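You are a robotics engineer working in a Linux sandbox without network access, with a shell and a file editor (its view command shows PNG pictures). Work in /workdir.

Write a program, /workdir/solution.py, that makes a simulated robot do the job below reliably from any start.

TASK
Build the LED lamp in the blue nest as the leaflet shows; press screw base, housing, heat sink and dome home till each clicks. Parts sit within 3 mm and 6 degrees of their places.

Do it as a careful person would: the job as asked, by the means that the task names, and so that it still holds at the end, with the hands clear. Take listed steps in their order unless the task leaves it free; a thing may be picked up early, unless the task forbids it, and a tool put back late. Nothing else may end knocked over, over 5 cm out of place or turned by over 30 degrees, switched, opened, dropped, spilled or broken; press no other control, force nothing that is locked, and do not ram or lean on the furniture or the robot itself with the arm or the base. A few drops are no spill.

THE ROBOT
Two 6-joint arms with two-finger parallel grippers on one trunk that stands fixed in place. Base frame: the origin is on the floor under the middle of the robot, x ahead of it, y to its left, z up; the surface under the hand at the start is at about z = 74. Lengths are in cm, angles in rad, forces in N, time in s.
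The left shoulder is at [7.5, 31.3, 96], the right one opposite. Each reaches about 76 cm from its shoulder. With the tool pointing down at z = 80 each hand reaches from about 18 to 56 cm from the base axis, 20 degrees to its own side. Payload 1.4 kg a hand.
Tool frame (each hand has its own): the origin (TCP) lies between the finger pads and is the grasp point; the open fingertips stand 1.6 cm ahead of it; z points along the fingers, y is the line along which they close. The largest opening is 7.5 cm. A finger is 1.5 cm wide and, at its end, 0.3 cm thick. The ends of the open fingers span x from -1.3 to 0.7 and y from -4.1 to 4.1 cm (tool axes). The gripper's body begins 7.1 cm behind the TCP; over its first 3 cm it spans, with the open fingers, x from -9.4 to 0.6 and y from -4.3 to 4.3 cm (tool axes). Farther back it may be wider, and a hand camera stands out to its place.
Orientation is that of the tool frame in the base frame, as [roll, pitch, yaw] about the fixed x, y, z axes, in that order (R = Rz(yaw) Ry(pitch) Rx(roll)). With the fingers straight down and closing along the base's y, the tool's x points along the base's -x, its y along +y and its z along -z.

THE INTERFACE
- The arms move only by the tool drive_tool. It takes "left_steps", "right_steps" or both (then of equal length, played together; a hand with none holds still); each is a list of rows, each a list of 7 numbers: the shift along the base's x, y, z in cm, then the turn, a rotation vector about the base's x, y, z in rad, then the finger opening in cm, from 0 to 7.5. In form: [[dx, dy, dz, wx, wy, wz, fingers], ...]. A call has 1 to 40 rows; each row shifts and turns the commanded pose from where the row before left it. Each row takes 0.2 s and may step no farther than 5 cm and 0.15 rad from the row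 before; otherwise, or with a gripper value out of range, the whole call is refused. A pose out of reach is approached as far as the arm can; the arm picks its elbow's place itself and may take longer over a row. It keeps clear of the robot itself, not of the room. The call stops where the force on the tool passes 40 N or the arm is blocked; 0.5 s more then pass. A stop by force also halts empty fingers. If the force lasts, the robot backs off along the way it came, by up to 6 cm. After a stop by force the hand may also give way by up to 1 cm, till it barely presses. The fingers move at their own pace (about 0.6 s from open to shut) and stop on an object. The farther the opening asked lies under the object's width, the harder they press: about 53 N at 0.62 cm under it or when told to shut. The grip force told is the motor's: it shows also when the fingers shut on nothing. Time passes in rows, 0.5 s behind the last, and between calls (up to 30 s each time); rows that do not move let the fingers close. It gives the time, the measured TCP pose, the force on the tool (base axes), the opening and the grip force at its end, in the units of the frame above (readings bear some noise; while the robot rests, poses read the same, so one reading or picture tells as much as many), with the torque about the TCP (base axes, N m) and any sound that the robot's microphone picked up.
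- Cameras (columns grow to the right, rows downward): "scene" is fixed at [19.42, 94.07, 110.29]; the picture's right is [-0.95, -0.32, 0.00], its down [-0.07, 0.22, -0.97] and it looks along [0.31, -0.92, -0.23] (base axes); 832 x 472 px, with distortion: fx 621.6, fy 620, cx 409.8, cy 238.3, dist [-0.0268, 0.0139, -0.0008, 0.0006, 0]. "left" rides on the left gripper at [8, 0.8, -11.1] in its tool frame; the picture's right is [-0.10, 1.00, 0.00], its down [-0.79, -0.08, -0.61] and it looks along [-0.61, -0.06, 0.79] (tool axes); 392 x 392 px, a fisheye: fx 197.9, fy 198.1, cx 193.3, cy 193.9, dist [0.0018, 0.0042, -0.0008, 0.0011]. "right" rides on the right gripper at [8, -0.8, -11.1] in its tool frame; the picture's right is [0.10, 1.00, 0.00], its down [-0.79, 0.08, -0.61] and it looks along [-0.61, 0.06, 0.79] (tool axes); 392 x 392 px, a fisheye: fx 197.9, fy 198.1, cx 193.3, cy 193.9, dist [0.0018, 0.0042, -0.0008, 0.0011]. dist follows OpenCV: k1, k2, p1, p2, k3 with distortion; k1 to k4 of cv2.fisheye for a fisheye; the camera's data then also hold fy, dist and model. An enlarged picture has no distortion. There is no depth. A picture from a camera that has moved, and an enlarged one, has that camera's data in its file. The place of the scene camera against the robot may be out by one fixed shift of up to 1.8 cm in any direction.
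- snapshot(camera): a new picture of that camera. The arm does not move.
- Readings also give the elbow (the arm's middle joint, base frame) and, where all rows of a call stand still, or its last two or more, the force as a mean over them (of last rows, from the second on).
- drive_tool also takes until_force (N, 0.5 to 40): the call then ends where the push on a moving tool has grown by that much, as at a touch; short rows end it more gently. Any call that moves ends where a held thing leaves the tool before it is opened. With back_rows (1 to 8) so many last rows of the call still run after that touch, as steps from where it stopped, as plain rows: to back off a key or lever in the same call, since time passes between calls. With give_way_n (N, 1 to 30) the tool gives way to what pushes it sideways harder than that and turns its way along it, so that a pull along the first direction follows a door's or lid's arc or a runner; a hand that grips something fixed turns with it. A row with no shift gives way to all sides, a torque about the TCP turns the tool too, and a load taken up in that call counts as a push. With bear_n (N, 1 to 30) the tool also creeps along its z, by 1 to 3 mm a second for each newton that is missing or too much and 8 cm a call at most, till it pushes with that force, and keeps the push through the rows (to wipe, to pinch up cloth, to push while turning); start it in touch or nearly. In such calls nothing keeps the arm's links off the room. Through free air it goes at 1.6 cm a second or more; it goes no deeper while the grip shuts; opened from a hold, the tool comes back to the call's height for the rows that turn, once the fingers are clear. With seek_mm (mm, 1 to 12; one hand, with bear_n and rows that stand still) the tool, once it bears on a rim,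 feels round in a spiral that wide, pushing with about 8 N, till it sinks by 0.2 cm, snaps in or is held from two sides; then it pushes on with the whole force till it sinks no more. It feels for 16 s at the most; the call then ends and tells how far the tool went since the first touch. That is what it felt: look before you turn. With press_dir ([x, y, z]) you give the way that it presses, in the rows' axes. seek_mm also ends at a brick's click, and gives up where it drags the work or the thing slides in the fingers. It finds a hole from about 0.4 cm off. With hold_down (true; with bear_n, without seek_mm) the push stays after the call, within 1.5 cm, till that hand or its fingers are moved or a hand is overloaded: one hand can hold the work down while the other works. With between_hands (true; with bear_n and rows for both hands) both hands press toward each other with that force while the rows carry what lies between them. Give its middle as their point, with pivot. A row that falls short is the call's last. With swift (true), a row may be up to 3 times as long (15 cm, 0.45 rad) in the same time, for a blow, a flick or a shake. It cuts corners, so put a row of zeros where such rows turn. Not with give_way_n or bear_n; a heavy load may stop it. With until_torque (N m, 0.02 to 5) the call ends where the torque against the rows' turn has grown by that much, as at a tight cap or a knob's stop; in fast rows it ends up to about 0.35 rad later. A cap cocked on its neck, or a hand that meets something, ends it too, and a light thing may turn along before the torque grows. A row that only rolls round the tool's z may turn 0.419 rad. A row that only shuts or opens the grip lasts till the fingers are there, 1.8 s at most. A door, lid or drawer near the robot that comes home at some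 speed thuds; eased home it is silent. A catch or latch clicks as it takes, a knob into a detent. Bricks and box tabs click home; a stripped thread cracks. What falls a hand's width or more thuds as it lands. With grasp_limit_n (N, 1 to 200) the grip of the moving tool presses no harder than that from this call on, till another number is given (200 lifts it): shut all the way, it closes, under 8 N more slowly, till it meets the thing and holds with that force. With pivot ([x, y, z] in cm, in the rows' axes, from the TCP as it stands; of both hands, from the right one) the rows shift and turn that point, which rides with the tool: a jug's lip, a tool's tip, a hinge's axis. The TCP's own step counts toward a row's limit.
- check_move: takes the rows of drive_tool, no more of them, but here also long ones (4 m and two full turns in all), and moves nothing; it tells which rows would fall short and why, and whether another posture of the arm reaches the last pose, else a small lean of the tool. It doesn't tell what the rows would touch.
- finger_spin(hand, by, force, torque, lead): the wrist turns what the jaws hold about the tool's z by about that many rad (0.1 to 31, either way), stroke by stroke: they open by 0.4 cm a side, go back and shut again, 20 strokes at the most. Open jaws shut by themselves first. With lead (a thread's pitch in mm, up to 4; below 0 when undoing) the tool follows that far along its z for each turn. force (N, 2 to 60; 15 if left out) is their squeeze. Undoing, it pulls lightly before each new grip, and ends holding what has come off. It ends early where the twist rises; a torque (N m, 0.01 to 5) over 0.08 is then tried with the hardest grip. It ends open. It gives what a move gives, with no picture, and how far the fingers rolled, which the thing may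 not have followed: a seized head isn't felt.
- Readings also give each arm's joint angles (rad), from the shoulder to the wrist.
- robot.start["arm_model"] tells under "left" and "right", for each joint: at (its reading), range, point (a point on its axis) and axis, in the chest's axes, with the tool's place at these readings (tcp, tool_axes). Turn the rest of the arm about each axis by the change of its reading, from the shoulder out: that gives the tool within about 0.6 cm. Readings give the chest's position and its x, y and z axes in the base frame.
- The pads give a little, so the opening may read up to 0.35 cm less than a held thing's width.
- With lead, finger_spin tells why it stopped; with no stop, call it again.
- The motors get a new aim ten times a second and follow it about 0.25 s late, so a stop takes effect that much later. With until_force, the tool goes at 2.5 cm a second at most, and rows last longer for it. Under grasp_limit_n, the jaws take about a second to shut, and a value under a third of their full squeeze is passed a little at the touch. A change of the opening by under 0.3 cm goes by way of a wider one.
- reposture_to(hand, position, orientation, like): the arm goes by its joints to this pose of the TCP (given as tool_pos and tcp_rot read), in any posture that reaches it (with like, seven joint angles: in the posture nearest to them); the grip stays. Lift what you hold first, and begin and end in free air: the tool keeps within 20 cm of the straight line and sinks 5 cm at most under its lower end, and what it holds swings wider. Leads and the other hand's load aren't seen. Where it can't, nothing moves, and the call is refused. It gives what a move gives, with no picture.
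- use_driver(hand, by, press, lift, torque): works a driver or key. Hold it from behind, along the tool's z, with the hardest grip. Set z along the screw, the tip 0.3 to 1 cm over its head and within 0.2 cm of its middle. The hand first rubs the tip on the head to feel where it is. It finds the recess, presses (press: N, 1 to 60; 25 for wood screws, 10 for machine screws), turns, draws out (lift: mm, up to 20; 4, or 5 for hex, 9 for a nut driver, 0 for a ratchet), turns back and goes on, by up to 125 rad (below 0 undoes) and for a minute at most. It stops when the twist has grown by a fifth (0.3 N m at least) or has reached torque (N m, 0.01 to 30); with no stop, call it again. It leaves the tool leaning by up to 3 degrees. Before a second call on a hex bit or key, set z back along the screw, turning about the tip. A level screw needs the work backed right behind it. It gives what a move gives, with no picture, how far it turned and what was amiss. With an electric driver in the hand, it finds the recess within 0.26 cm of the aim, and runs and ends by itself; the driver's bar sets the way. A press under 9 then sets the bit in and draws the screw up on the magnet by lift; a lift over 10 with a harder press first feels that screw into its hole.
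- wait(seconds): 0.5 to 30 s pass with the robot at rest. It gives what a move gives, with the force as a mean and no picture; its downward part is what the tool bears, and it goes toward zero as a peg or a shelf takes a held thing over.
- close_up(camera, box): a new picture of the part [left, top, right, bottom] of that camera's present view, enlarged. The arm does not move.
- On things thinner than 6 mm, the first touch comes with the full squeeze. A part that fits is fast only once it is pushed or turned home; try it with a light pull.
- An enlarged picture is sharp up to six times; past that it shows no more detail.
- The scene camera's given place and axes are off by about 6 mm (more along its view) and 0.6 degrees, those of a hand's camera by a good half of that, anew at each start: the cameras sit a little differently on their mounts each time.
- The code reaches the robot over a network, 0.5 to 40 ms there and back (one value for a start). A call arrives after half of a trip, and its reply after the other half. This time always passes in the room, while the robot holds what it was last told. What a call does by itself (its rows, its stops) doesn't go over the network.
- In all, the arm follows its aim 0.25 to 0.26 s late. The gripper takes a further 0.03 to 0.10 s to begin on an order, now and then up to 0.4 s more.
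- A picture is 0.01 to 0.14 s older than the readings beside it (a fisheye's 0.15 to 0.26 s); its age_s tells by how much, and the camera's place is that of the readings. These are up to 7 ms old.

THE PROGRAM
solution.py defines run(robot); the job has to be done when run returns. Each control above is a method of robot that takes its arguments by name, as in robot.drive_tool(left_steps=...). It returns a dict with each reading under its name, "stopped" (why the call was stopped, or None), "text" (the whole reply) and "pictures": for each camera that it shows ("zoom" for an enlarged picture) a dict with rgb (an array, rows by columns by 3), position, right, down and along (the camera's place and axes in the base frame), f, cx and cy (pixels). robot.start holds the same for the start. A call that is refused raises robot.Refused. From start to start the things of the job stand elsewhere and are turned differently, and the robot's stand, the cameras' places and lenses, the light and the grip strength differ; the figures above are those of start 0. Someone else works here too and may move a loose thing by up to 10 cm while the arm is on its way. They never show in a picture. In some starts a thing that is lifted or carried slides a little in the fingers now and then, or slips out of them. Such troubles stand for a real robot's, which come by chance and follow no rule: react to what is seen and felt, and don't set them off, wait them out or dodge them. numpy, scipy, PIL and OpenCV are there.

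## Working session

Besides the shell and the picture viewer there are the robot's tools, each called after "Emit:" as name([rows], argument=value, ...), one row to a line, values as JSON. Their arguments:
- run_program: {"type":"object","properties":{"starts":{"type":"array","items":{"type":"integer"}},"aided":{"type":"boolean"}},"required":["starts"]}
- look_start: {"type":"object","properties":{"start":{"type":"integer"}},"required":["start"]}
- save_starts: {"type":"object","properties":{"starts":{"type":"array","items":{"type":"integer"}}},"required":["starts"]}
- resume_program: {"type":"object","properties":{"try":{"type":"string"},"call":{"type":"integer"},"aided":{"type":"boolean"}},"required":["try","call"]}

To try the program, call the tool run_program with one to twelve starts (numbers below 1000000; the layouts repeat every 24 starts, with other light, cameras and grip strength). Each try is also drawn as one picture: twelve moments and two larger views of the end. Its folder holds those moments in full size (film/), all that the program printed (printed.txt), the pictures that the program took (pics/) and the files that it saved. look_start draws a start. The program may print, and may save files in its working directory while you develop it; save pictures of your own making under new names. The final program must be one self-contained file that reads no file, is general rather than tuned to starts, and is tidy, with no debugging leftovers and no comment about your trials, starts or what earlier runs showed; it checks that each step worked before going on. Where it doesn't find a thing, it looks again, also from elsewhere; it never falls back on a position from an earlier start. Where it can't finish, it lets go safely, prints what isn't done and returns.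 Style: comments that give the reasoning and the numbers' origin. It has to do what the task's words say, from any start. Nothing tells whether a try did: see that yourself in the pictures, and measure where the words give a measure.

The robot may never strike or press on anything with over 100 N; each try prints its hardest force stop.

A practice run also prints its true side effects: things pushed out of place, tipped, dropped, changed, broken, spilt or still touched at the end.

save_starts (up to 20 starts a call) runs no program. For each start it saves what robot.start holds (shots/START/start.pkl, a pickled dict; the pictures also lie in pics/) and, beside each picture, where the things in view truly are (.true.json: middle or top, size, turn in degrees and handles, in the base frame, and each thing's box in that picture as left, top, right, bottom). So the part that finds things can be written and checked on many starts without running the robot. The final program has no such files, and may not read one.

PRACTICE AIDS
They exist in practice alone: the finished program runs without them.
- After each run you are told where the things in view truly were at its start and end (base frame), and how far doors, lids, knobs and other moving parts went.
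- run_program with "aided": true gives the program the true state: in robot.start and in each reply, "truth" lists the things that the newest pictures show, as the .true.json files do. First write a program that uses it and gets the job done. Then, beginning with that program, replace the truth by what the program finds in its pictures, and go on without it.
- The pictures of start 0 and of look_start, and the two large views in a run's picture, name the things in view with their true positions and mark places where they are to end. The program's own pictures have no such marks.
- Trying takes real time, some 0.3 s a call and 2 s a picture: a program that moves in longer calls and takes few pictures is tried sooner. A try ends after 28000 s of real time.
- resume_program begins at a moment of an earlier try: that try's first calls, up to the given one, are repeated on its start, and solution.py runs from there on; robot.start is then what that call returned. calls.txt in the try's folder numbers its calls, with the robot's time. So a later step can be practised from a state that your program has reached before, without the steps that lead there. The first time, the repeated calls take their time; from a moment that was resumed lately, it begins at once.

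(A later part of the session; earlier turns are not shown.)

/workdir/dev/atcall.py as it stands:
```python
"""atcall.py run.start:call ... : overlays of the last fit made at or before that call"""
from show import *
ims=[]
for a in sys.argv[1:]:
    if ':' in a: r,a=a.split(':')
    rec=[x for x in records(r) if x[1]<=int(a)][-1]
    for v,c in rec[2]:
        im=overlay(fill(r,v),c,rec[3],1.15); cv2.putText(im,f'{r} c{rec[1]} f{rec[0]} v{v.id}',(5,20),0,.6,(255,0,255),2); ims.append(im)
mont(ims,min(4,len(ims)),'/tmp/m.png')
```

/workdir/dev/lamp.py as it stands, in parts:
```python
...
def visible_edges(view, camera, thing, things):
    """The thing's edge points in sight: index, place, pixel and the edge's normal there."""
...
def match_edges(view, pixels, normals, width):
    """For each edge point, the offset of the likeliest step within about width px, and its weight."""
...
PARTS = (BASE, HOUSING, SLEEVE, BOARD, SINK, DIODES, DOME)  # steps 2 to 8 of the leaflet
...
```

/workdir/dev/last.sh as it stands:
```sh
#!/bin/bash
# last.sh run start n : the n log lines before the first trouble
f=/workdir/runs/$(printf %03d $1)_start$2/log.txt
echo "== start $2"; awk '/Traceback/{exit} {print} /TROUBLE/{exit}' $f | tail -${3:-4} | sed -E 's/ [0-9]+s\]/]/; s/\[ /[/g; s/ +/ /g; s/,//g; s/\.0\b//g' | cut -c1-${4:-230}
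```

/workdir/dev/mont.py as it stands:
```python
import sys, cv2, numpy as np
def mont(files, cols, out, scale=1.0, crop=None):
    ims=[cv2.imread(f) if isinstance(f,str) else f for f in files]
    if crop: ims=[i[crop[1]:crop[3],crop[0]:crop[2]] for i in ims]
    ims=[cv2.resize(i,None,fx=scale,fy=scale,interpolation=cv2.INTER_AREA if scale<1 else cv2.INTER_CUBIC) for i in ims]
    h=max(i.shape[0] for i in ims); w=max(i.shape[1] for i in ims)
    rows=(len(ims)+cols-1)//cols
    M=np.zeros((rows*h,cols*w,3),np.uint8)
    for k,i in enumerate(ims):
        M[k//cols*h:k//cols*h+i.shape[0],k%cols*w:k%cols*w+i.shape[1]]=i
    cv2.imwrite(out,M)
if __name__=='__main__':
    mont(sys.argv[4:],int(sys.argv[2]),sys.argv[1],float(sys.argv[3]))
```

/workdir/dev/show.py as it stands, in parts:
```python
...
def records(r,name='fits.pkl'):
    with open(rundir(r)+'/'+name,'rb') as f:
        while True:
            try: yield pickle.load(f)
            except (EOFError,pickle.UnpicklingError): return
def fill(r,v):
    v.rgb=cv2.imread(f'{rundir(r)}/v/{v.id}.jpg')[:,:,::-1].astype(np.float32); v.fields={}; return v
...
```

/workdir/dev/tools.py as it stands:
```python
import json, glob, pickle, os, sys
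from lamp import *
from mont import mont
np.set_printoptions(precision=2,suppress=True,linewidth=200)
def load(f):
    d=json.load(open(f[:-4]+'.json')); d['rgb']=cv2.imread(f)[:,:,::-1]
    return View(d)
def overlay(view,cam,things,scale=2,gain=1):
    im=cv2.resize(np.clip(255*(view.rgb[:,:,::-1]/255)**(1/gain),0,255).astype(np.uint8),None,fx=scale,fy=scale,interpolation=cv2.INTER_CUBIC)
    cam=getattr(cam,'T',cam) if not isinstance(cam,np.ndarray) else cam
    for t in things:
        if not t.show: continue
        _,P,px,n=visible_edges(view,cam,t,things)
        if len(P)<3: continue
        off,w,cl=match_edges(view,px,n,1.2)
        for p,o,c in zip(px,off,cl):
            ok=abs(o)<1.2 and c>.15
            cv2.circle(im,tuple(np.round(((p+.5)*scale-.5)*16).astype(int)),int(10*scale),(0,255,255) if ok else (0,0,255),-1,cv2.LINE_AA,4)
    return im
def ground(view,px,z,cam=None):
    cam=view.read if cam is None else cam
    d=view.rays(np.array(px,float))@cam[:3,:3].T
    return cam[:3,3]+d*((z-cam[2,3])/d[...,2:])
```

```bash
cd /workdir/dev; cat show.py; cat src/4_find.py; ./last.sh 23 30 4; grep -E "holder|identify" ../runs/023_start30/log.txt | cut -c1-150 | head -20
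```

```text
"""show.py RUN fitnumbers... : overlays of logged fits"""
from tools import *
def rundir(r):
    r=str(r).split('.')
    return glob.glob(f'/workdir/runs/{int(r[0]):03d}_'+(f'start{r[1]}' if len(r)>1 else '*'))[0]
def records(r,name='fits.pkl'):
    with open(rundir(r)+'/'+name,'rb') as f:
        while True:
            try: yield pickle.load(f)
            except (EOFError,pickle.UnpicklingError): return
def fill(r,v):
    v.rgb=cv2.imread(f'{rundir(r)}/v/{v.id}.jpg')[:,:,::-1].astype(np.float32); v.fields={}; return v
def getfit(r,ns):
    out={}
    for rec in records(r):
        if rec[0] in ns:
            for v,c in rec[2]: fill(r,v)
            out[rec[0]]=rec
    return [out[n] for n in ns]
if __name__=='__main__':
    ims=[]; r=sys.argv[1]
    for a in sys.argv[2:]:
        if ':' in a: r,a=a.split(':')
        for n,call,shots,things,_,_ in getfit(r,[int(a)]):
            for v,c in shots:
                im=overlay(v,c,things,1.15); cv2.putText(im,f'{r} f{n} v{v.id}',(5,20),0,.6,(255,255,255),2); ims.append(im)
    mont(ims,min(4,len(ims)),'/tmp/m.png')
# ---------------------------------------------------------------- recognising things


def spots_on_table(view, camera, known, test):
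    """Where patches that pass the colour test lie on the table, the clearest first.

    What the known things hide is left out.
    """
    per_cm = 4
    x, y = (np.arange(low - 8, high + 8, 1 / per_cm) for low, high in WORK_AREA)
    points = np.stack(np.broadcast_arrays(x[:, None], y[None, :], TABLE + 2.0), axis=-1)
    pixels = view.pixels(apply(inverse(camera), points))
    rays = unit(points - camera[:3, 3]).reshape(-1, 3)
    hidden = ~view.holds(pixels)
    for thing in known:
        hidden |= np.isfinite(thing.depth(camera[:3, 3], rays)).reshape(hidden.shape)

    def disc(cm):
        return cv2.getStructuringElement(cv2.MORPH_ELLIPSE, (cm * per_cm + 1,) * 2)

    mask = (test(view.colours(pixels)) & ~hidden).astype(np.uint8)
    # Whatever is over 11 cm wide is furniture: the leaflet, a bin, the floor.
    furniture = cv2.morphologyEx(mask, cv2.MORPH_OPEN, disc(11))
    mask[cv2.dilate(furniture | hidden.astype(np.uint8), disc(2)) > 0] = 0
    near, wide = (cv2.GaussianBlur(mask.astype(np.float32), (0, 0), cm * per_cm) for cm in (1.3, 4))
    score = near - wide
    score[[0, -1]] = score[:, [0, -1]] = 1
    peaks = (score >= cv2.dilate(score, disc(6))) & (score > 0.05)
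    for axis, (low, high) in enumerate(WORK_AREA):
        peaks &= (points[..., axis] > low) & (points[..., axis] < high)
    return points[peaks][np.argsort(-score[peaks])] - 2 * UP


def has_colours(kind, view, camera, T, hands):
    """Whether the picture shows this kind's colours at the right places."""
    for points, test, share in kind.marks:
        points = apply(T, points)
        pixels = view.pixels(apply(inverse(camera), points))
        sight = points - camera[:3, 3]
        clear = view.holds(pixels)
        for hand in hands:
            clear &= hand.depth(camera[:3, 3], unit(sight)) > np.linalg.norm(sight, axis=1)
        if clear.sum() < 4 or test(view.colours(pixels[clear])).mean() < share:
            return False
    return True


def edge_score(view, camera, thing, others):
    """How well the picture's edges run along the thing's, in place and in direction (0 to 1)."""
    _, _, pixels, normals = visible_edges(view, camera, thing, [thing, *others])
    if len(pixels) < 20:
        return 0.0
    near = max(1.2, 0.035 * view.focal[0] / np.linalg.norm((thing.T - camera)[:3, 3]))
    offset, _, across = match_edges(view, pixels, normals, 1.2)
    _, _, along = match_edges(view, pixels, normals[:, ::-1] * (1, -1), 1.2)
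    return float(np.mean((np.abs(offset) < near) & (across > 0.2) & (across > along)))


def recognise(kind, view, camera, guesses, others, reach):
    """Look for a thing near the guessed poses. Gives (score, pose); the score is 0 if it is not there."""
    grain = max(0.12, kind.radius / 40)
    _, T = search(view, camera, [Node(guess, kind.solids) for guess in guesses], others, reach, grain)
    # Slide it along the line of sight, back to the height at which it stands.
    middle = apply(T, kind.height / 2 * UP)
    sight = middle - camera[:3, 3]
    T = pose(sight * np.clip((guesses[0] - T)[2, 3] / sight[2], -0.25, 0.25)) @ T
    thing = Node(T, kind.solids, 1.0, (0.02, 0.02, 0.15 if kind.keyed else 0))
    fit([(view, Node(camera))], [thing, *others], 0.25)
    if reach > 1 and not has_colours(kind, view, camera, thing.T, others):
        return 0.0, thing.T
    return edge_score(view, camera, thing, others), thing.T


RIB_TURNS = np.radians(np.arange(0, 180, 2))


def rib_evidence(view, camera, sleeve, hands):
    """For each of RIB_TURNS, how much of the shading in the sleeve's mouth its ribs explain.

    The ribs are black on black, too faint for edges. So each turn is drawn, and the picture
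    is fitted with one brightness for each face of a rib over a smoothly shaded wall.
    """
    x, y = np.mgrid[-0.84:0.85:0.03, -0.84:0.85:0.03].reshape(2, -1)
    mouth = np.c_[x, y, np.full_like(x, SLEEVE.height)][np.hypot(x, y) < 0.84]
    points = apply(sleeve, mouth)
    pixels = view.pixels(apply(inverse(camera), points))
    sight = points - camera[:3, 3]
    eye = apply(inverse(sleeve), camera[:3, 3])
    rays = unit(mouth - eye)
    through = np.linalg.norm((eye - rays * eye[2] / rays[:, 2:])[:, :2], axis=1) < 1.0
    keep = view.holds(pixels) & ~through
    for hand in hands:
        keep &= hand.depth(camera[:3, 3], unit(sight)) > np.linalg.norm(sight, axis=1)
    if keep.sum() < 800:
        return np.zeros(len(RIB_TURNS))
    grey = view.colours(pixels[keep], cv2.GaussianBlur(view.rgb.mean(axis=2), (0, 0), 1.0))
    (x, y, _), rays = mouth[keep].T, rays[keep]
    smooth = np.linalg.qr(np.array([x ** i * y ** j for i in range(5) for j in range(5 - i)]).T)[0]
    grey = grey - smooth @ (smooth.T @ grey)
    evidence = []
    for angle in RIB_TURNS:
        R = turn(angle * UP)
        hits = [rib.hit(eye @ R, rays @ R) for rib in RIBS]
        far = np.array([hit[0] for hit in hits])
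        first = np.minimum(far.min(axis=0), 1e3)
        inside = np.linalg.norm((eye + rays * first[:, None])[:, :2], axis=1) < 0.895
        faces = np.array([inside & (depth == first) & (face == k)
                          for rib, (depth, face) in zip(RIBS, hits)
                          for k in np.flatnonzero(rib.faces[:, 2] > 0.1)], float).T
        faces -= smooth @ (smooth.T @ faces)
        # The sloping tops catch the light: they can only be brighter than the wall.
        lit = np.maximum(faces.T @ grey, 0)
        evidence.append(np.sum(lit ** 2 / (np.sum(faces ** 2, axis=0) + 3)) / (grey @ grey))
    return np.array(evidence)
== start 30
[211] meas [0.02 0.06] h0.04 rot [0.2 0.3 0.6] lead [-0.07 0.06 -0.19] F [2 0 0] held [3.81 0.07 6.81] o7.50 L0.3 f113 0.79 0.93 0.90 TRUE [51 10] z78.8 tilt0 yaw91
[211] INSPECT driver sleeve True off[-0.06 -0.03 0.04] rot[0.22 0.27 0.56] [-0.05 -0.00 4.86] lean[0.48 -0.06] yaw0.6 TRUE [51 10] z78.8 tilt0 yaw91
[211] PLAN driver board left yaw -64 tilt 20 endyaw -90
[216] TROUBLE the driver board is not where it was seen
[8 8s] identify [64.50 15.75] 0.93 lamp housing [62.83 16.00 74.08] TRUE [62.9, 16.5] z74.0 tilt0 yaw38.0 f9 scrba:0.00/73.9 lamho:0.93/74.1 drisl:0.0
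[9 8s] identify [61.00 -0.75] 1.00 diffuser dome [61.97 -2.22 74.11] TRUE [62.1, -1.7] z74.0 tilt0 yaw-120.0 f15 scrba:0.17/74.1 lamho:0.00/73.8 drisl
[10 8s] identify [35.25 28.75] 0.90 diode board [35.96 28.73 76.01] TRUE [36.1, 29.0] z75.8 tilt0 yaw-63.0 f21 scrba:0.00/74.2 lamho:0.21/73.7 drisl:0
[11 8s] holder parho:0.69/72.8 [38.66 24.66 72.84] lean[0.00 0.00] yaw-64.0 TRUE [38.4, 24.4] z74.0 tilt0 yaw-63.0 f22
[12 8s] identify [37.00  8.25] 0.90 heat sink [37.68  8.05 74.43] TRUE [38.0, 8.3] z74.0 tilt0 yaw-52.0 f28 scrba:0.00/72.3 lamho:0.00/73.1 drisl:0.00
[13 8s] identify [53.50  1.00] 0.99 screw base [53.77  0.90 74.07] TRUE [54.0, 1.4] z74.0 tilt0 yaw-164.0 f34 scrba:0.99/74.1 lamho:0.00/73.6 drisl:0.
[14 8s] identify [ 48.75 -18.50] 0.96 driver sleeve [ 48.57 -18.00  73.86] TRUE [48.7, -17.2] z74.0 tilt0 yaw99.0 f40 scrba:0.00/73.9 lamho:0.00/74.0 
[221 206s] identify [60.75 -1.00] 1.00 diffuser dome [62.05 -2.28 73.99] TRUE [62.1, -1.7] z74.0 tilt0 yaw-120.0 f118 heasi:0.00/74.1 diobo:0.00/76.1 
[222 206s] identify [37.00  8.25] 0.88 heat sink [37.66  8.04 74.43] TRUE [38.0, 8.3] z74.0 tilt0 yaw-52.0 f121 heasi:0.88/74.4 diobo:0.00/75.9 difdo:
[223 206s] identify [40.00 18.75] 0.37 diffuser dome [39.87 20.11 73.80]  f124 heasi:0.00/74.0 diobo:0.00/76.1 difdo:0.37/73.8
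[224 206s] holder parho:0.75/73.1 [38.86 24.06 73.07] lean[0.00 0.00] yaw-64.2 TRUE [38.4, 24.4] z74.0 tilt0 yaw-63.0 f125
[225 206s] identify [35.25 28.75] 0.91 diode board [35.91 28.72 76.07] TRUE [36.1, 29.0] z75.8 tilt0 yaw-63.0 f128 heasi:0.00/74.1 diobo:0.91/76.1 dif
[226 206s] identify [68.50 17.25] 0.47 diffuser dome [74.16 18.49 73.93]  f131 heasi:0.00/74.0 diobo:0.00/75.8 difdo:0.47/73.9
```

```bash
cd /workdir/dev; grep -h "holder parho" ../runs/023_*/log.txt | grep -v None | cut -c1-130; python3 - <<'E'
import pickle,glob
for f in sorted(glob.glob('/workdir/runs/023_*/start.pkl'))[:4]:
    s=pickle.load(open(f,'rb'))
    print([(t['name'][-6:],t['size']) for t in s['truth'] if 'size' in t])
print(s['truth'][0])
E
python3 atcall.py 023.30:11 216 224 023.29:11
```

```text
[14 10s] holder parho:0.72/74.4 [53.21 26.81 74.42] lean[0.00 0.00] yaw-112.8 TRUE [52.2, 27.2] z74.0 tilt0 yaw-110.0 f35
[12 9s] holder parho:0.79/74.1 [49.15 23.44 74.09] lean[0.00 0.00] yaw-94.7 TRUE [49.7, 23.1] z74.0 tilt0 yaw-98.0 f28
[12 8s] holder parho:0.81/73.5 [47.34 31.17 73.48] lean[0.00 0.00] yaw-104.7 TRUE [45.6, 32.3] z74.0 tilt0 yaw-101.0 f28
[12 9s] holder parho:0.80/74.3 [48.69 26.28 74.35] lean[0.00 0.00] yaw-96.5 TRUE [49.2, 25.3] z74.0 tilt0 yaw-99.0 f28
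[11 8s] holder parho:0.69/72.8 [38.66 24.66 72.84] lean[0.00 0.00] yaw-64.0 TRUE [38.4, 24.4] z74.0 tilt0 yaw-63.0 f22
[224 206s] holder parho:0.75/73.1 [38.86 24.06 73.07] lean[0.00 0.00] yaw-64.2 TRUE [38.4, 24.4] z74.0 tilt0 yaw-63.0 f125
[12 8s] holder parho:0.71/74.1 [53.88 19.21 74.12] lean[0.00 0.00] yaw-117.5 TRUE [54.0, 19.7] z74.0 tilt0 yaw-118.0 f28
[12 8s] holder parho:0.68/74.5 [48.95 23.36 74.46] lean[0.00 0.00] yaw-90.0 TRUE [49.0, 24.4] z74.0 tilt0 yaw-90.0 f28
[27 25s] holder parho:0.76/74.3 [48.98 23.33 74.34] lean[0.00 0.00] yaw-90.0 TRUE [49.0, 24.4] z74.0 tilt0 yaw-90.0 f73
[12 8s] holder parho:0.68/74.4 [40.13  5.97 74.39] lean[0.00 0.00] yaw-106.1 TRUE [40.2, 6.4] z74.0 tilt0 yaw-107.0 f28
[12 8s] holder parho:0.73/73.3 [44.30 21.05 73.31] lean[0.00 0.00] yaw-120.2 TRUE [43.7, 21.7] z74.0 tilt0 yaw-119.0 f28
[16 9s] holder parho:0.75/73.5 [35.30 15.01 73.50] lean[0.00 0.00] yaw-59.9 TRUE [35.1, 15.6] z74.0 tilt0 yaw-57.0 f42
[('sleeve', [2.1, 2.1, 4.4]), (' board', [1.5, 1.2, 5.8]), (' board', [4.1, 4.1, 1.0]), ('w base', [2.6, 2.6, 2.6]), ('ousing', [5.4, 5.4, 4.2]), ('t sink', [5.4, 5.4, 2.0]), ('r dome', [5.5, 5.5, 3.8]), ('holder', [17.0, 6.4, 2.0])]
[('sleeve', [2.1, 2.1, 4.4]), (' board', [1.5, 1.2, 5.8]), (' board', [4.1, 4.1, 1.0]), ('w base', [2.6, 2.6, 2.6]), ('ousing', [5.4, 5.4, 4.2]), ('t sink', [5.4, 5.4, 2.0]), ('r dome', [5.5, 5.5, 3.8])]
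[('sleeve', [2.1, 2.1, 4.4]), (' board', [1.5, 1.2, 5.8]), (' board', [4.1, 4.1, 1.0]), ('w base', [2.6, 2.6, 2.6]), ('ousing', [5.4, 5.4, 4.2]), ('t sink', [5.4, 5.4, 2.0]), ('r dome', [5.5, 5.5, 3.8]), ('holder', [17.0, 6.4, 2.0])]
[('sleeve', [2.1, 2.1, 4.4]), (' board', [1.5, 1.2, 5.8]), (' board', [4.1, 4.1, 1.0]), ('w base', [2.6, 2.6, 2.6]), ('ousing', [5.4, 5.4, 4.2]), ('t sink', [5.4, 5.4, 2.0]), ('r dome', [5.5, 5.5, 3.8]), ('holder', [17.0, 6.4, 2.0])]
{'name': 'driver sleeve', 'centre': [57.8, 4.6, 76.2], 'size': [2.1, 2.1, 4.4], 'yaw': 119.0, 'tilt': 0, 'foot_top_z': [74.0, 78.4]}
```

View /tmp/m.png

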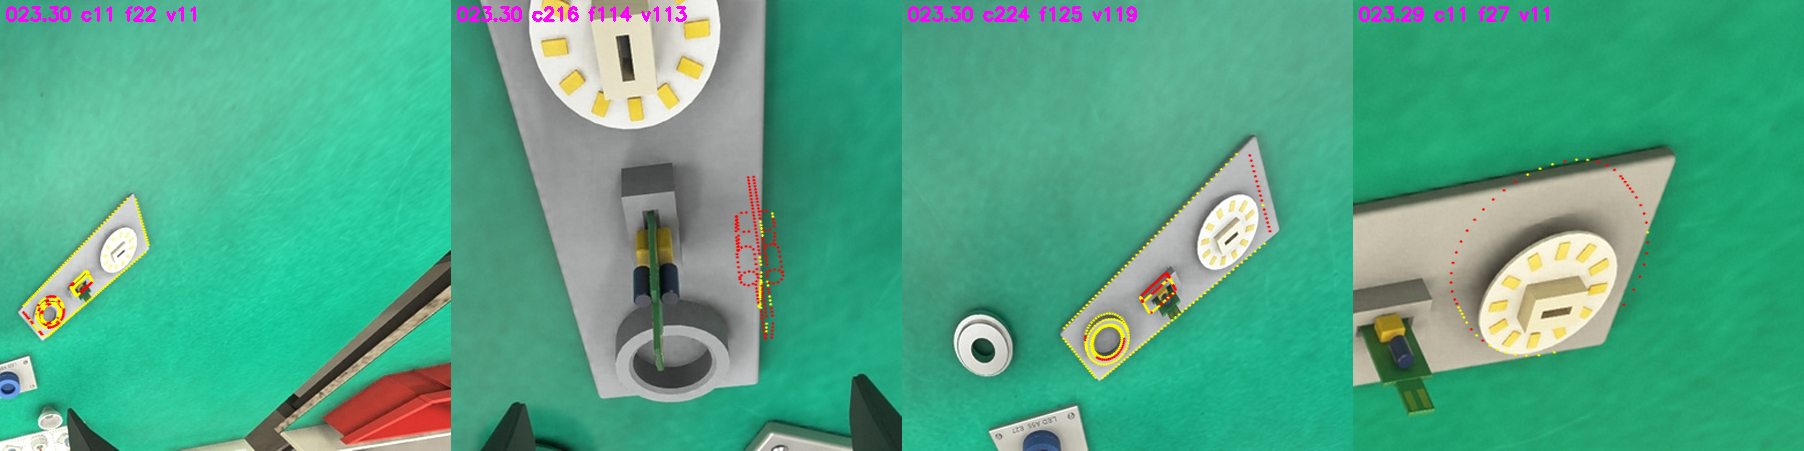

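```bash
cd /workdir/dev; cat tools.py | head -40; nproc; cat > perview.py <<'E'
from show import *
from multiprocessing import Pool
def one(r):
    out=[]
    for n,call,shots,things,a,truth in records(r):
        if len(shots)!=2: continue
        name=[k.name for k in PARTS if len(k.solids)==len(things[0].solids) and np.array_equal(getattr(k.solids[0],'profile',0),getattr(things[0].solids[0],'profile',0))][0]
        row=[]
        for v,c in shots:
            fill(r,v); t=np.zeros((2,2))
            for i,th in enumerate(things):
                if not th.show: continue
                _,p,px,nm=visible_edges(v,c.T,th,things)
                if len(p)<3: continue
                sc=v.focal[0]/np.linalg.norm(p.mean(0)-c.T[:3,3]); w=max(.02*sc,1.2)
                o,_,cl=match_edges(v,px,nm,w)
                t[min(i,1)]+=(np.sum((abs(o)<max(w,.035*sc))&(cl>.15)),len(p))
            row+=list(t.ravel())
        out.append((r,n,name,row))
    return out
if __name__=='__main__':
    rs=[f'{sys.argv[1]}.{d.split("start")[1]}' for d in glob.glob(f'/workdir/runs/{sys.argv[1]}_*')]
    res=sum(Pool(4).map(one,rs),[]); pickle.dump(res,open('/tmp/perview.pkl','wb'))
    for k in PARTS:
        a=np.array([x[3] for x in res if x[2]==k.name and x[0]!='023.28'])
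        print(k.name,len(a))
        for i,l in enumerate(['own part','own fixed','side part','side fixed']):
            q=a[:,2*i]/np.maximum(a[:,2*i+1],1)
            print('  ',l,np.percentile(q,[0,2,10,50]).round(2),'seen',np.percentile(a[:,2*i+1],[0,10,50]))
    for x in res:
        if x[0]=='023.28' and x[1]>100: print(x[1],np.array(x[3]).astype(int))
E
OMP_NUM_THREADS=1 python3 perview.py 023
```

```text
import json, glob, pickle, os, sys
from lamp import *
from mont import mont
np.set_printoptions(precision=2,suppress=True,linewidth=200)
def load(f):
    d=json.load(open(f[:-4]+'.json')); d['rgb']=cv2.imread(f)[:,:,::-1]
    return View(d)
def overlay(view,cam,things,scale=2,gain=1):
    im=cv2.resize(np.clip(255*(view.rgb[:,:,::-1]/255)**(1/gain),0,255).astype(np.uint8),None,fx=scale,fy=scale,interpolation=cv2.INTER_CUBIC)
    cam=getattr(cam,'T',cam) if not isinstance(cam,np.ndarray) else cam
    for t in things:
        if not t.show: continue
        _,P,px,n=visible_edges(view,cam,t,things)
        if len(P)<3: continue
        off,w,cl=match_edges(view,px,n,1.2)
        for p,o,c in zip(px,off,cl):
            ok=abs(o)<1.2 and c>.15
            cv2.circle(im,tuple(np.round(((p+.5)*scale-.5)*16).astype(int)),int(10*scale),(0,255,255) if ok else (0,0,255),-1,cv2.LINE_AA,4)
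    return im
def ground(view,px,z,cam=None):
    cam=view.read if cam is None else cam
    d=view.rays(np.array(px,float))@cam[:3,:3].T
    return cam[:3,3]+d*((z-cam[2,3])/d[...,2:])
2
screw base 91
   own part [0.76 0.84 0.91 0.99] seen [82. 85. 89.]
   own fixed [0.84 0.87 0.92 0.95] seen [106. 112. 135.]
   side part [0.77 0.79 0.82 0.92] seen [13. 18. 24.]
   side fixed [0.89 0.9  0.91 0.96] seen [183. 192. 212.]
lamp housing 90
   own part [0.76 0.8  0.84 0.89] seen [154.  168.8 189. ]
   own fixed [0.82 0.84 0.88 0.93] seen [126.  150.  200.5]
   side part [0.68 0.69 0.72 0.81] seen [115. 121. 151.]
   side fixed [0.85 0.85 0.86 0.9 ] seen [146.  162.9 203. ]
driver sleeve 74
   own part [0.6  0.64 0.72 0.83] seen [ 91.   95.3 117.5]
   own fixed [0.47 0.52 0.87 0.93] seen [201.  230.3 278. ]
   side part [0.55 0.63 0.75 0.88] seen [ 9.  13.3 28. ]
   side fixed [0.56 0.56 0.64 0.84] seen [176.  183.3 280. ]
driver board 123
   own part [0.   0.15 0.77 0.84] seen [  0.   58.4 162. ]
   own fixed [0.52 0.6  0.75 0.88] seen [221.  287.2 328. ]
   side part [0.   0.31 0.79 0.88] seen [  6.   39.2 118. ]
   side fixed [0.31 0.43 0.54 0.83] seen [197.  204.2 227. ]
heat sink 56
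   own part [0.85 0.85 0.87 0.92] seen [173.  190.5 212.5]
   own fixed [0.61 0.68 0.72 0.87] seen [104. 121. 171.]
   side part [0.32 0.6  0.69 0.76] seen [107. 112. 143.]
   side fixed [0.12 0.69 0.82 0.88] seen [139.  142.5 189.5]
diode board 43
   own part [0.88 0.9  0.92 0.97] seen [121.  133.2 143. ]
   own fixed [0.3  0.72 0.86 0.91] seen [138.  157.8 200. ]
   side part [0.66 0.72 0.84 0.91] seen [67. 73. 86.]
   side fixed [0.82 0.86 0.87 0.91] seen [224.  228.2 320. ]
diffuser dome 51
   own part [0.76 0.76 0.82 0.94] seen [51. 53. 58.]
   own fixed [0.56 0.79 0.82 0.95] seen [61. 65. 99.]
   side part [0.41 0.65 0.82 0.94] seen [32. 49. 52.]
   side fixed [0.67 0.69 0.72 0.8 ] seen [117. 121. 155.]
101 [ 92 128 322 358  33  41 147 187]
103 [117 127  52 352   4  53 137 182]
104 [ 97 113 263 298   1  32 221 262]
105 [108 134  68 312   3  37 205 254]
106 [ 98 126 158 302   6  62 195 243]
107 [ 88 103  64 228  21  23 245 286]
108 [ 91 110 251 300   1  43 186 284]
109 [ 85 106 276 293   1  32 221 281]
110 [ 76 100 229 249  25  25 234 282]
111 [ 87 120  11 198   9  40 220 258]
113 [ 50 134  29 218  25 128 127 274]
```

```bash
cd /workdir/dev; python3 - <<'E'
import pickle,numpy as np
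res=pickle.load(open('/tmp/perview.pkl','rb'))
for r,n,name,row in res:
    a=np.array(row).reshape(4,2); q=(a[:,0]+5)/(a[:,1]+5)
    if q.min()<0.56 and r!='023.28': print(r,n,name[-12:],q.round(2),a[:,1].astype(int))
E
```

```text
023.31 160 driver board [0.19 0.62 0.11 0.7 ] [102 382  39 411]
023.35 153 driver board [0.18 0.67 0.39 0.65] [104 393  69 407]
023.34 130 driver board [0.82 0.8  0.4  0.88] [183 326 146 229]
023.34 132 driver board [0.81 0.79 0.41 0.85] [176 314 152 229]
023.34 143 driver board [0.92 0.82 0.38 0.82] [121 227 104 220]
023.34 167 heat sink [0.96 0.62 0.35 0.15] [173 194 109 184]
023.26 130 driver board [0.74 0.9  0.3  0.88] [172 326 123 228]
023.26 179 diode board [0.99 0.32 0.68 0.92] [121 174  67 228]
023.26 194 iffuser dome [0.94 0.79 0.49 0.84] [ 63 328  34 324]
023.30 142 driver board [0.83 0.89 0.9  0.32] [184 389 110 226]
023.30 143 driver board [0.82 0.91 0.86 0.41] [174 338 152 227]
023.30 144 driver board [0.84 0.91 0.85 0.44] [183 352 180 223]
023.30 145 driver board [0.83 0.92 0.84 0.44] [196 373 183 200]
023.30 146 driver board [0.84 0.9  0.87 0.51] [185 339 184 202]
023.30 147 driver board [0.87 0.91 0.89 0.49] [180 324 181 202]
023.30 148 driver board [0.86 0.89 0.89 0.5 ] [176 325 166 215]
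023.30 149 driver board [0.87 0.87 0.86 0.54] [174 354 159 215]
023.30 150 driver board [0.91 0.93 0.88 0.54] [132 284 121 221]
023.30 151 driver board [0.89 0.92 0.92 0.55] [118 293  94 237]
023.30 152 driver board [0.93 0.93 0.89 0.54] [ 87 313  69 286]
023.32 156 river sleeve [0.75 0.48 0.62 0.6 ] [129 361  48 182]
023.32 157 river sleeve [0.69 0.52 0.77 0.72] [131 322  66 217]
023.32 158 river sleeve [0.62 0.54 1.   0.74] [115 285  26 264]
023.32 177 driver board [0.77 0.6  0.94 0.5 ] [166 345 168 214]
023.32 178 driver board [0.78 0.53 0.91 0.45] [174 366 166 211]
023.32 181 driver board [0.8  0.68 0.83 0.54] [105 293  89 228]
023.32 186 driver board [0.05 0.61 0.19 0.66] [ 92 402  73 403]
```

```bash
cd /workdir/dev; python3 show.py 023.34 130 167 023.30:144 023.32:157; grep -E " f(166|167|168) " ../runs/023_start34/log.txt | cut -c1-220;  grep -E " f(178|179|180) " ../runs/023_start26/log.txt | cut -c1-220
```

```text
[352 329s] meas [ 0.02 -0.03] h0.12 rot [2.0, 1.2, 0.0] lead [-0.29  0.04 -0.19] F [9.0, 0.0, 2.0] held [ 0.57 -0.02  2.36] o5.26 L2.1 f166 0.89 0.93 0.41 0.72 0.91 TRUE [51.2, 0.1] z81.6 tilt1 yaw-49.0
[355 331s] meas [0.12 0.01] h-0.02 rot [0.9, 0.9, 0.0] lead [-0.50  0.24 -1.01] F [-2.0, -0.0, 3.0] held [ 0.57 -0.02  2.35] o5.26 L1.5 f167 0.71 0.15 0.02 0.65 0.49 TRUE [51.2, 0.2] z81.5 tilt1 yaw-48.0
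[358 333s] meas [ 0.02 -0.01] h0.09 rot [1.5, 1.1, 0.0] lead [-0.60  0.05 -1.20] F [3.0, -0.0, 4.0] held [ 0.58 -0.02  2.35] o5.26 L2.1 f168 0.88 0.92 0.65 0.78 0.94 TRUE [51.2, 0.2] z81.5 tilt0 yaw-48.0
[391 361s] meas [-0.01  0.07] h0.15 rot [-0.1, -0.4, 0.5] lead [ 0.08 -0.15  0.11] F [-1.0, 2.0, 0.0] held [0.55 0.02 1.86] o1.51 L0.5 f178 0.95 0.00 0.00 0.00 0.95 TRUE [46.1, 0.1] z83.7 tilt0 yaw-91.0
[394 363s] meas [ 0.03 -0.23] h-0.01 rot [-0.5, -0.4, 0.3] lead [-0.01 -0.26 -0.43] F [1.0, 0.0, 0.0] held [0.54 0.01 1.91] o1.51 L0.7 f179 0.86 0.00 0.00 0.20 0.66 TRUE [46.0, -0.1] z83.6 tilt0 yaw-92.0
[399 370s] sight_nest left True [ 0.71  0.57 -0.29] [ 1.79  0.57 -0.07] f180 0.85
```

View /tmp/m.png

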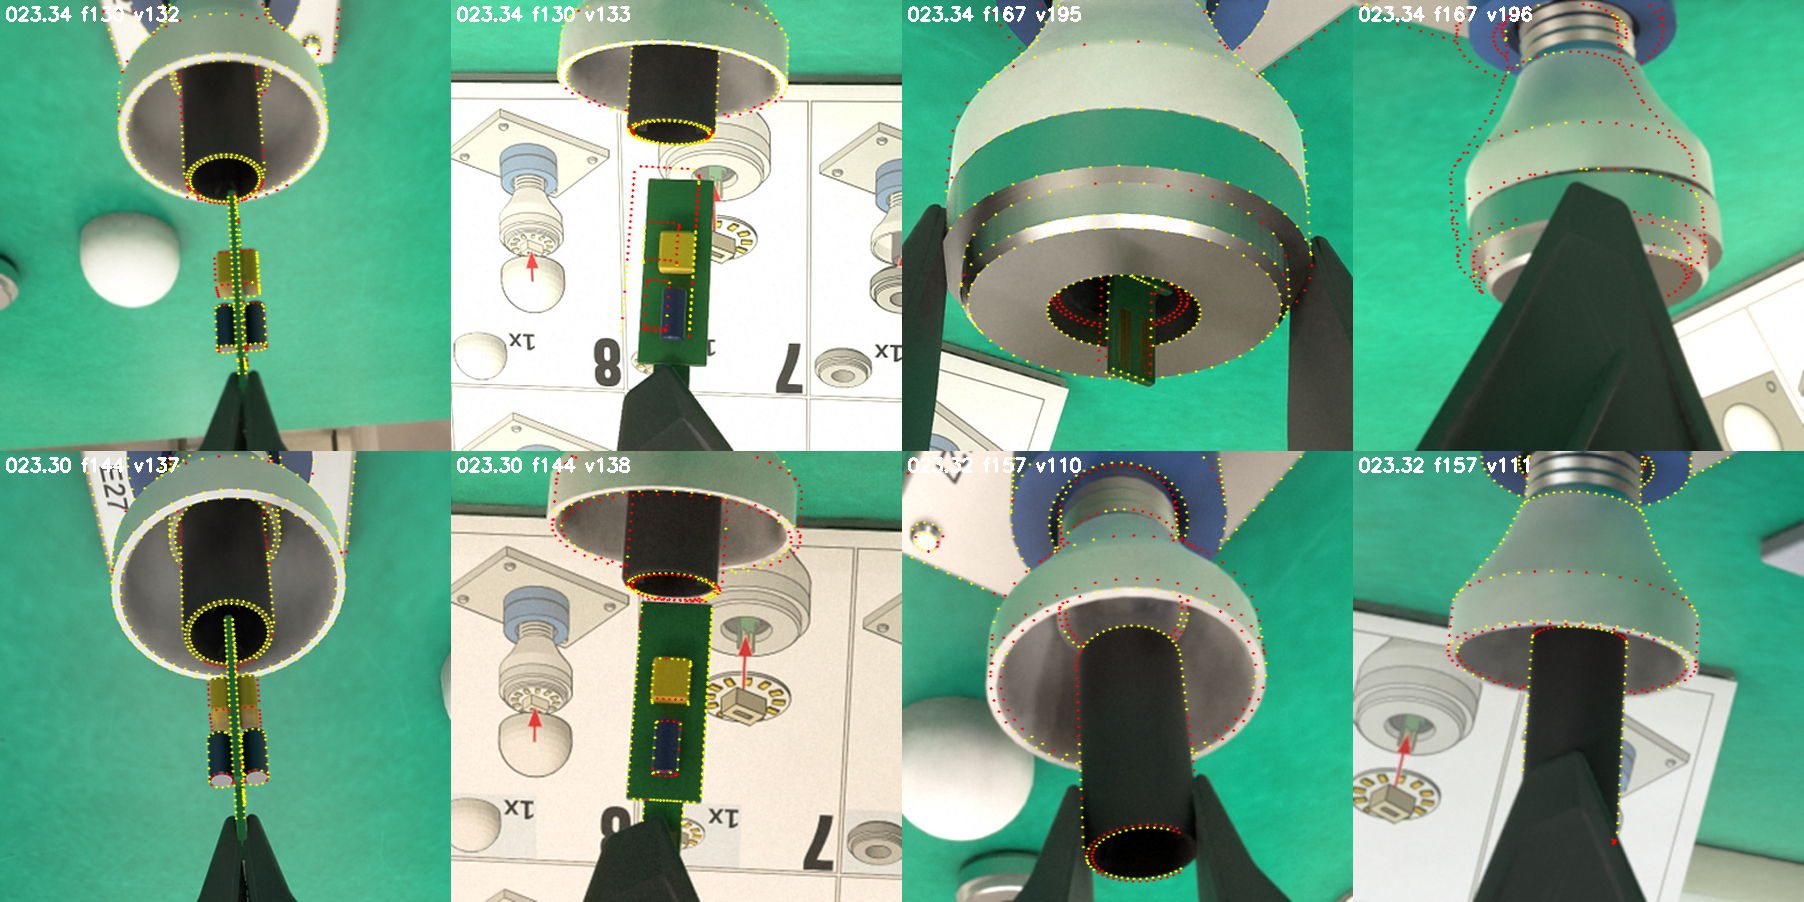

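```bash
cd /workdir/dev; grep -n "^def " exps.py; sed -n '/^def restore/,$p' exps.py | head -90; ls -d ../runs/*/ | sed 's/.*runs.//' | tr '\n' ' '; for f in ../runs/0{19,20,23}_*/log.txt; do echo $f; grep -B1 -A1 "heard: snap" $f | sed -n '5,7p' | sed -E 's/held.*TRUE//; s/ +/ /g' | cut -c1-170; done
```

```text
3:def peek(robot):
11:def joints(robot):
53:def steer(robot):
80:def fine(robot):
95:def pull(robot):
102:def resnap(robot):
116:def lampz(t): return ' '.join(f"{x['name'].split()[-1]} {x['centre']} t{x['tilt']}" for x in t if x['name'] in ('screw base','lamp housing'))
117:def hard(robot):
126:def restore(robot,run,name):
143:def pinch(robot):
166:def pinch2(robot):
174:def stiff(robot):
def restore(robot,run,name):
    """A Job as it stood after that part's inspection in that run."""
    import pickle
    start=int(run.split('start')[1]); now=dict(robot.start)
    p=f'/workdir/runs/{run}/start.pkl'
    import os
    first=pickle.load(open(p if os.path.exists(p) else f'/workdir/shots/{start}/start.pkl','rb'))
    robot.start=first; job=Job(robot); job.arms[0].readings.update(now)
    with open(f'/workdir/runs/{run}/state.pkl','rb') as f:
        while True:
            n,part,where,arms=pickle.load(f)
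            if part==name: break
    kinds={k.name:k for k in (*PARTS,NEST,HOLDER)}
    job.where={kinds[k]:pose(v[:3,3],Rotation.from_matrix(v[:3,:3]).as_matrix()) for k,v in where.items()}
    for a,s in zip(job.arms,arms): a.mount,a.drift,a.aim,a.fingers=s
    job.done=list(PARTS[:PARTS.index(kinds[name])+1])
    return job
def pinch(robot):
    job=restore(robot,'015_start1','lamp housing')
    c=job.where[NEST][:3,3]
    def goal(arm,r,z):
        axes=turn((-arm.sign*0.85,0,0))@tool_axes(0,0.0)
        return pose(c+(0,arm.sign*r,z)-axes@(0.05,0,1.55),axes)
    for arm in job.arms: job.park(arm)
    for arm in job.arms:
        print(arm.reaches(goal(arm,1.5,4.2)))
        arm.go(goal(arm,8,12)); print(job.sight_nest(arm,3)); arm.set_fingers(0); arm.go(goal(arm,4.5,6.5))
    for arm in job.arms:
        st=Steering(arm)
        for r,z in ((3.5,5.5),(2.5,4.8),(2,4.4),(1.8,4.25),(1.75,4.2),(1.75,4.2)):
            ok=job.sight_nest(arm,1); st.toward(goal(arm,r,z))
        job.sight_nest(arm,.5); print(ok,difference(arm.tool,goal(arm,1.75,4.2)))
    def both(dy,dz):
        r=robot.drive_tool(left_steps=[[0,-dy,dz,0,0,0,0]],right_steps=[[0,dy,dz,0,0,0,0]])
        s=robot.close_up(camera='scene',box=[330,180,520,370])
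        print(dy,dz,r['left_contact_force'],r['right_contact_force'],r.get('heard',''),r['stopped'] or '',lampz(s['truth']))
    for i in range(5): both(.15,0)
    for i in range(6): both(.06,-.25)
    for i in range(3): both(-.12,.5)
    for i in range(3): both(-.4,.1)
def pinch2(robot):
    ims=[]
    for k,(dy,dz) in enumerate([(0.15, 0)] * 4 + [(0.06, 0.25)] * 6):
        if k in (0,4,9):
            for c in ('left','right'): ims.append(np.asarray(robot.close_up(camera=c,box=[160,140,225,205])['pictures']['zoom']['rgb'])[:,:,::-1])
        a=robot.drive_tool(left_steps=[[0,-dy,-dz,0,0,0,0]]); r=robot.drive_tool(right_steps=[[0,dy,-dz,0,0,0,0]])
        print(dy,dz,r['left_tool_pos'],r['right_tool_pos'],r['left_contact_force'],r['right_contact_force'],a.get('heard',''),r.get('heard',''),lampz(robot.snapshot(camera='scene')['truth'])[:28])
    from mont import mont; mont(ims,4,'/tmp/m.png')
def stiff(robot):
    now=dict(robot.start); robot.start=pickle.load(open('/workdir/runs/020_start28/start.pkl','rb'))
    job=Job(robot); job.arms[0].readings.update(now); rec={a.side:[] for a in job.arms}
    for a in job.arms: a.aim=a.read; a.fingers=0
    rng=np.random.default_rng(1)
    def note(a):
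        J=a.jacobian(); w=np.r_[a.force/100,a.readings[a.side+'_ft_torque']]
        rec[a.side].append((np.linalg.solve(J,a.lead),-J.T@w))
    for k,(dy,dz) in enumerate([(0.15, 0)] * 9 + [(0.0, 0.25)] * 6):
        for a in job.arms: a.step(np.array([0,-a.sign*dy,-dz,0,0,0])); note(a)
        print(dy,dz,*[f'{a.lead[:3]} {a.force}' for a in job.arms],job.sounds,lampz(robot.snapshot(camera='scene')['truth'])[:27])
    for a in job.arms:
        a.relax(); a.step(np.array([0,4*a.sign,2,0,0,0]))
        for i in range(25): a.step(a.jacobian()@(rng.normal(size=6)*[.004,.004,.004,.01,.01,.01])); note(a)
        q,t=np.array(rec[a.side]).transpose(1,0,2)
        for sl in (slice(0,15),slice(15,None)): print(a.side,[f'{np.polyfit(q[sl,i],t[sl,i],1)[0]:.0f}/{np.corrcoef(q[sl,i],t[sl,i])[0,1]:.2f}' for i in range(6)])
002_start0/ 003_start3/ 004_start3/ 005_start3/ 006_start3/ 007_start3/ 008_start3/ 009_start1/ 009_start3/ 010_start1/ 010_start2/ 010_start3/ 011_start1/ 011_start2/ 011_start3/ 011_start4/ 011_start5/ 011_start6/ 012_start3/ 013_start3/ 014_start3/ 015_start0/ 015_start1/ 015_start10/ 015_start11/ 015_start2/ 015_start3/ 015_start4/ 015_start5/ 015_start6/ 015_start7/ 015_start8/ 015_start9/ 016_start11/ 017_start1/ 018_start1/ 020_start24/ 020_start25/ 020_start26/ 020_start27/ 020_start28/ 021_start28/ 022_start28/ 023_start24/ 023_start26/ 023_start28/ 023_start29/ 023_start30/ 023_start31/ 023_start32/ 023_start33/ 023_start34/ 023_start35/ ../runs/019_*/log.txt
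../runs/020_start24/log.txt
[101 94s] meas [0.02 0.03] h0.58 rot [-0.0, 0.3, -0.0] lead [-0.15 0.05 -0.36] F [1.0, -1.0, 0.0] [51.0, 5.0] z78.3 tilt1 yaw80.0
[102 96s] REPLY drive_tool None ['heard: snap, pop'] ['heard']
[104 96s] meas [ 0.02 -0.00] h0.00 rot [0.4, 0.3, 0.0] lead [-0.22 0.11 -0.64] F [-7.0, -1.0, 1.0] [51.0, 5.0] z77.8 tilt0 yaw80.0
../runs/020_start25/log.txt
[114 100s] meas [0.00 0.04] h0.30 rot [-0.2, 0.0, -0.0] lead [-0.10 0.01 -0.29] F [-3.0, -0.0, 0.0] [46.0, -5.0] z78.1 tilt0 yaw140.0
[115 102s] REPLY drive_tool None ['heard: snap, pop'] ['heard']
[117 102s] meas [0.10 0.00] h-0.02 rot [0.0, 0.0, -0.0] lead [-0.21 -0.21 -0.72] F [2.0, 1.0, 4.0] [46.1, -5.0] z77.8 tilt0 yaw140.0
../runs/020_start26/log.txt
[133 117s] meas [ 0.06 -0.03] h0.12 rot [-0.1, -0.1, 0.0] lead [-0.10 0.16 -0.93] F [1.0, -2.0, 3.0] [46.1, 0.0] z77.9 tilt0 yaw67.0
[134 118s] REPLY drive_tool None ['heard: snap, pop'] ['heard']
[136 118s] meas [0.03 0.00] h0.01 rot [0.4, 0.1, 0.0] lead [-0.17 0.14 -1.16] F [3.0, -1.0, 4.0] [46.1, 0.0] z77.8 tilt0 yaw67.0
../runs/020_start27/log.txt
[117 102s] meas [-0.06 -0.04] h0.19 rot [0.3, -0.4, -0.0] lead [ 0.10 -0.18 -0.82] F [-0.0, 0.0, 4.0] [46.1, -5.0] z77.9 tilt0 yaw111.0
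[118 104s] REPLY drive_tool None ['heard: snap, pop'] ['heard']
[120 104s] meas [-0.00 -0.00] h0.08 rot [-0.1, -0.4, 0.0] lead [ 0.19 -0.20 -1.11] F [2.0, -0.0, 5.0] [46.1, -5.0] z77.8 tilt0 yaw111.0
../runs/020_start28/log.txt
[126 122s] meas [ 0.06 -0.04] h0.09 rot [0.5, -0.2, -0.0] lead [-0.11 0.00 -0.81] F [0.0, 2.0, 3.0] [51.0, 9.9] z77.9 tilt0 yaw94.0
[127 124s] REPLY drive_tool None ['heard: snap'] ['heard']
[129 124s] meas [0.02 0.00] h0.01 rot [0.0, -0.3, 0.0] lead [-0.07 0.19 -1.02] F [1.0, -1.0, 3.0] [51.0, 10.0] z77.8 tilt0 yaw94.0
../runs/023_start24/log.txt
[114 103s] meas [ 0.06 -0.04] h0.48 rot [-0.1, 0.4, -0.0] lead [ 0.10 -0.05 -0.35] F [6.0, 1.0, 0.0] [51.0, 4.9] z78.2 tilt1 yaw79.0
[115 105s] REPLY drive_tool None ['heard: snap, pop'] ['heard']
[117 105s] meas [ 0.03 -0.00] h0.07 rot [0.3, 0.1, 0.0] lead [-0.02 0.16 -0.81] F [2.0, -0.0, 3.0] [51.0, 4.9] z77.9 tilt0 yaw79.0
../runs/023_start26/log.txt
[137 120s] meas [ 0.05 -0.02] h0.12 rot [0.3, 0.1, 0.0] lead [ 0.17 -0.25 -0.88] F [-11.0, -0.0, 3.0] [46.1, 0.0] z77.9 tilt0 yaw67.0
[138 121s] REPLY drive_tool None ['heard: snap, pop'] ['heard']
[140 121s] meas [ 0.01 -0.00] h0.07 rot [0.0, -0.2, 0.0] lead [ 0.09 -0.19 -1.25] F [-2.0, 0.0, 2.0] [46.1, 0.0] z77.8 tilt0 yaw67.0
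../runs/023_start28/log.txt
[130 119s] meas [0.07 0.00] h0.08 rot [0.4, 0.3, 0.0] lead [-0.07 0.04 -0.91] F [-1.0, 1.0, 3.0] [51.1, 10.0] z77.9 tilt0 yaw94.0
[131 121s] REPLY drive_tool None ['heard: snap, pop'] ['heard']
[133 121s] meas [ 0.13 -0.00] h-0.00 rot [-0.2, 0.5, -0.0] lead [-0.04 0.35 -1.04] F [6.0, -1.0, 2.0] [51.1, 10.0] z77.8 tilt0 yaw94.0
../runs/023_start29/log.txt
[119 105s] meas [0.06 0.01] h0.10 rot [0.3, -0.1, -0.0] lead [ 0.07 -0.20 -1.00] F [-0.0, 1.0, 3.0] [46.1, 5.1] z77.9 tilt0 yaw18.0
[120 107s] REPLY drive_tool None ['heard: snap, pop'] ['heard']
[122 107s] meas [0.09 0.01] h0.01 rot [-0.1, -0.4, 0.0] lead [-0.02 -0.18 -1.26] F [-2.0, 0.0, 3.0] [46.1, 5.1] z77.8 tilt0 yaw18.0
../runs/023_start30/log.txt
[127 118s] meas [-0.02 -0.02] h0.31 rot [-0.0, 0.1, -0.0] lead [-0.15 0.10 -0.34] F [-0.0, 0.0, 1.0] [51.0, 10.0] z78.1 tilt0 yaw27.0
[128 119s] REPLY drive_tool None ['heard: snap, pop'] ['heard']
[130 119s] meas [ 0.04 -0.00] h-0.02 rot [0.5, -0.1, 0.0] lead [-0.26 0.09 -0.72] F [1.0, -1.0, 4.0] [51.0, 10.0] z77.8 tilt0 yaw27.0
../runs/023_start31/log.txt
[138 123s] meas [0.06 0.01] h0.10 rot [0.5, 0.0, -0.0] lead [-0.20 0.13 -0.98] F [-4.0, 1.0, 3.0] [46.0, 0.0] z77.9 tilt0 yaw-39.0
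[139 124s] REPLY drive_tool None ['heard: snap, pop'] ['heard']
[141 124s] meas [0.10 0.00] h-0.01 rot [-0.3, -0.2, 0.0] lead [-0.29 -0.12 -1.25] F [3.0, 1.0, 5.0] [46.1, 0.0] z77.8 tilt0 yaw-39.0
../runs/023_start32/log.txt
[138 122s] meas [ 0.06 -0.01] h0.10 rot [0.8, -0.3, -0.0] lead [-0.05 0.06 -1.10] F [-4.0, 1.0, 4.0] [46.0, 5.0] z77.9 tilt1 yaw54.0
[139 123s] REPLY drive_tool None ['heard: snap, pop'] ['heard']
[141 123s] meas [0.02 0.00] h0.01 rot [0.0, 0.4, 0.0] lead [-0.13 -0.18 -1.33] F [-11.0, 1.0, 3.0] [46.1, 5.1] z77.8 tilt0 yaw54.0
../runs/023_start33/log.txt
[128 116s] meas [0.04 0.04] h0.12 rot [0.2, 0.2, 0.0] lead [-0.14 0.26 -0.55] F [12.0, 0.0, 1.0] [51.1, -5.0] z77.9 tilt0 yaw-57.0
[129 118s] REPLY drive_tool None ['heard: snap, pop'] ['heard']
[131 118s] meas [0.03 0.00] h-0.01 rot [0.6, -0.0, 0.0] lead [-0.21 0.09 -0.94] F [-2.0, -1.0, 3.0] [51.1, -5.0] z77.8 tilt0 yaw-57.0
../runs/023_start34/log.txt
[136 121s] meas [0.06 0.00] h0.11 rot [-0.1, 0.2, -0.0] lead [-0.16 -0.09 -1.31] F [-4.0, 1.0, 4.0] [51.1, 0.0] z77.9 tilt0 yaw30.0
[137 122s] REPLY drive_tool None ['heard: snap, pop'] ['heard']
[139 122s] meas [0.10 0.01] h-0.00 rot [-0.5, 0.0, -0.0] lead [-0.19 -0.13 -1.44] F [-1.0, -0.0, 3.0] [51.1, 0.0] z77.8 tilt0 yaw30.0
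../runs/023_start35/log.txt
[132 118s] meas [ 0.03 -0.01] h0.13 rot [0.1, 0.2, 0.0] lead [-0.16 -0.14 -0.61] F [2.0, 1.0, 2.0] [46.1, -5.0] z77.9 tilt0 yaw139.0
[133 120s] REPLY drive_tool None ['heard: snap'] ['heard']
[135 120s] meas [-0.01 0.00] h0.04 rot [-0.2, -0.1, -0.0] lead [-0.04 -0.18 -0.80] F [-0.0, -0.0, 3.0] [46.0, -5.0] z77.8 tilt0 yaw139.0grep: ../runs/019_*/log.txt: No such file or directory
```

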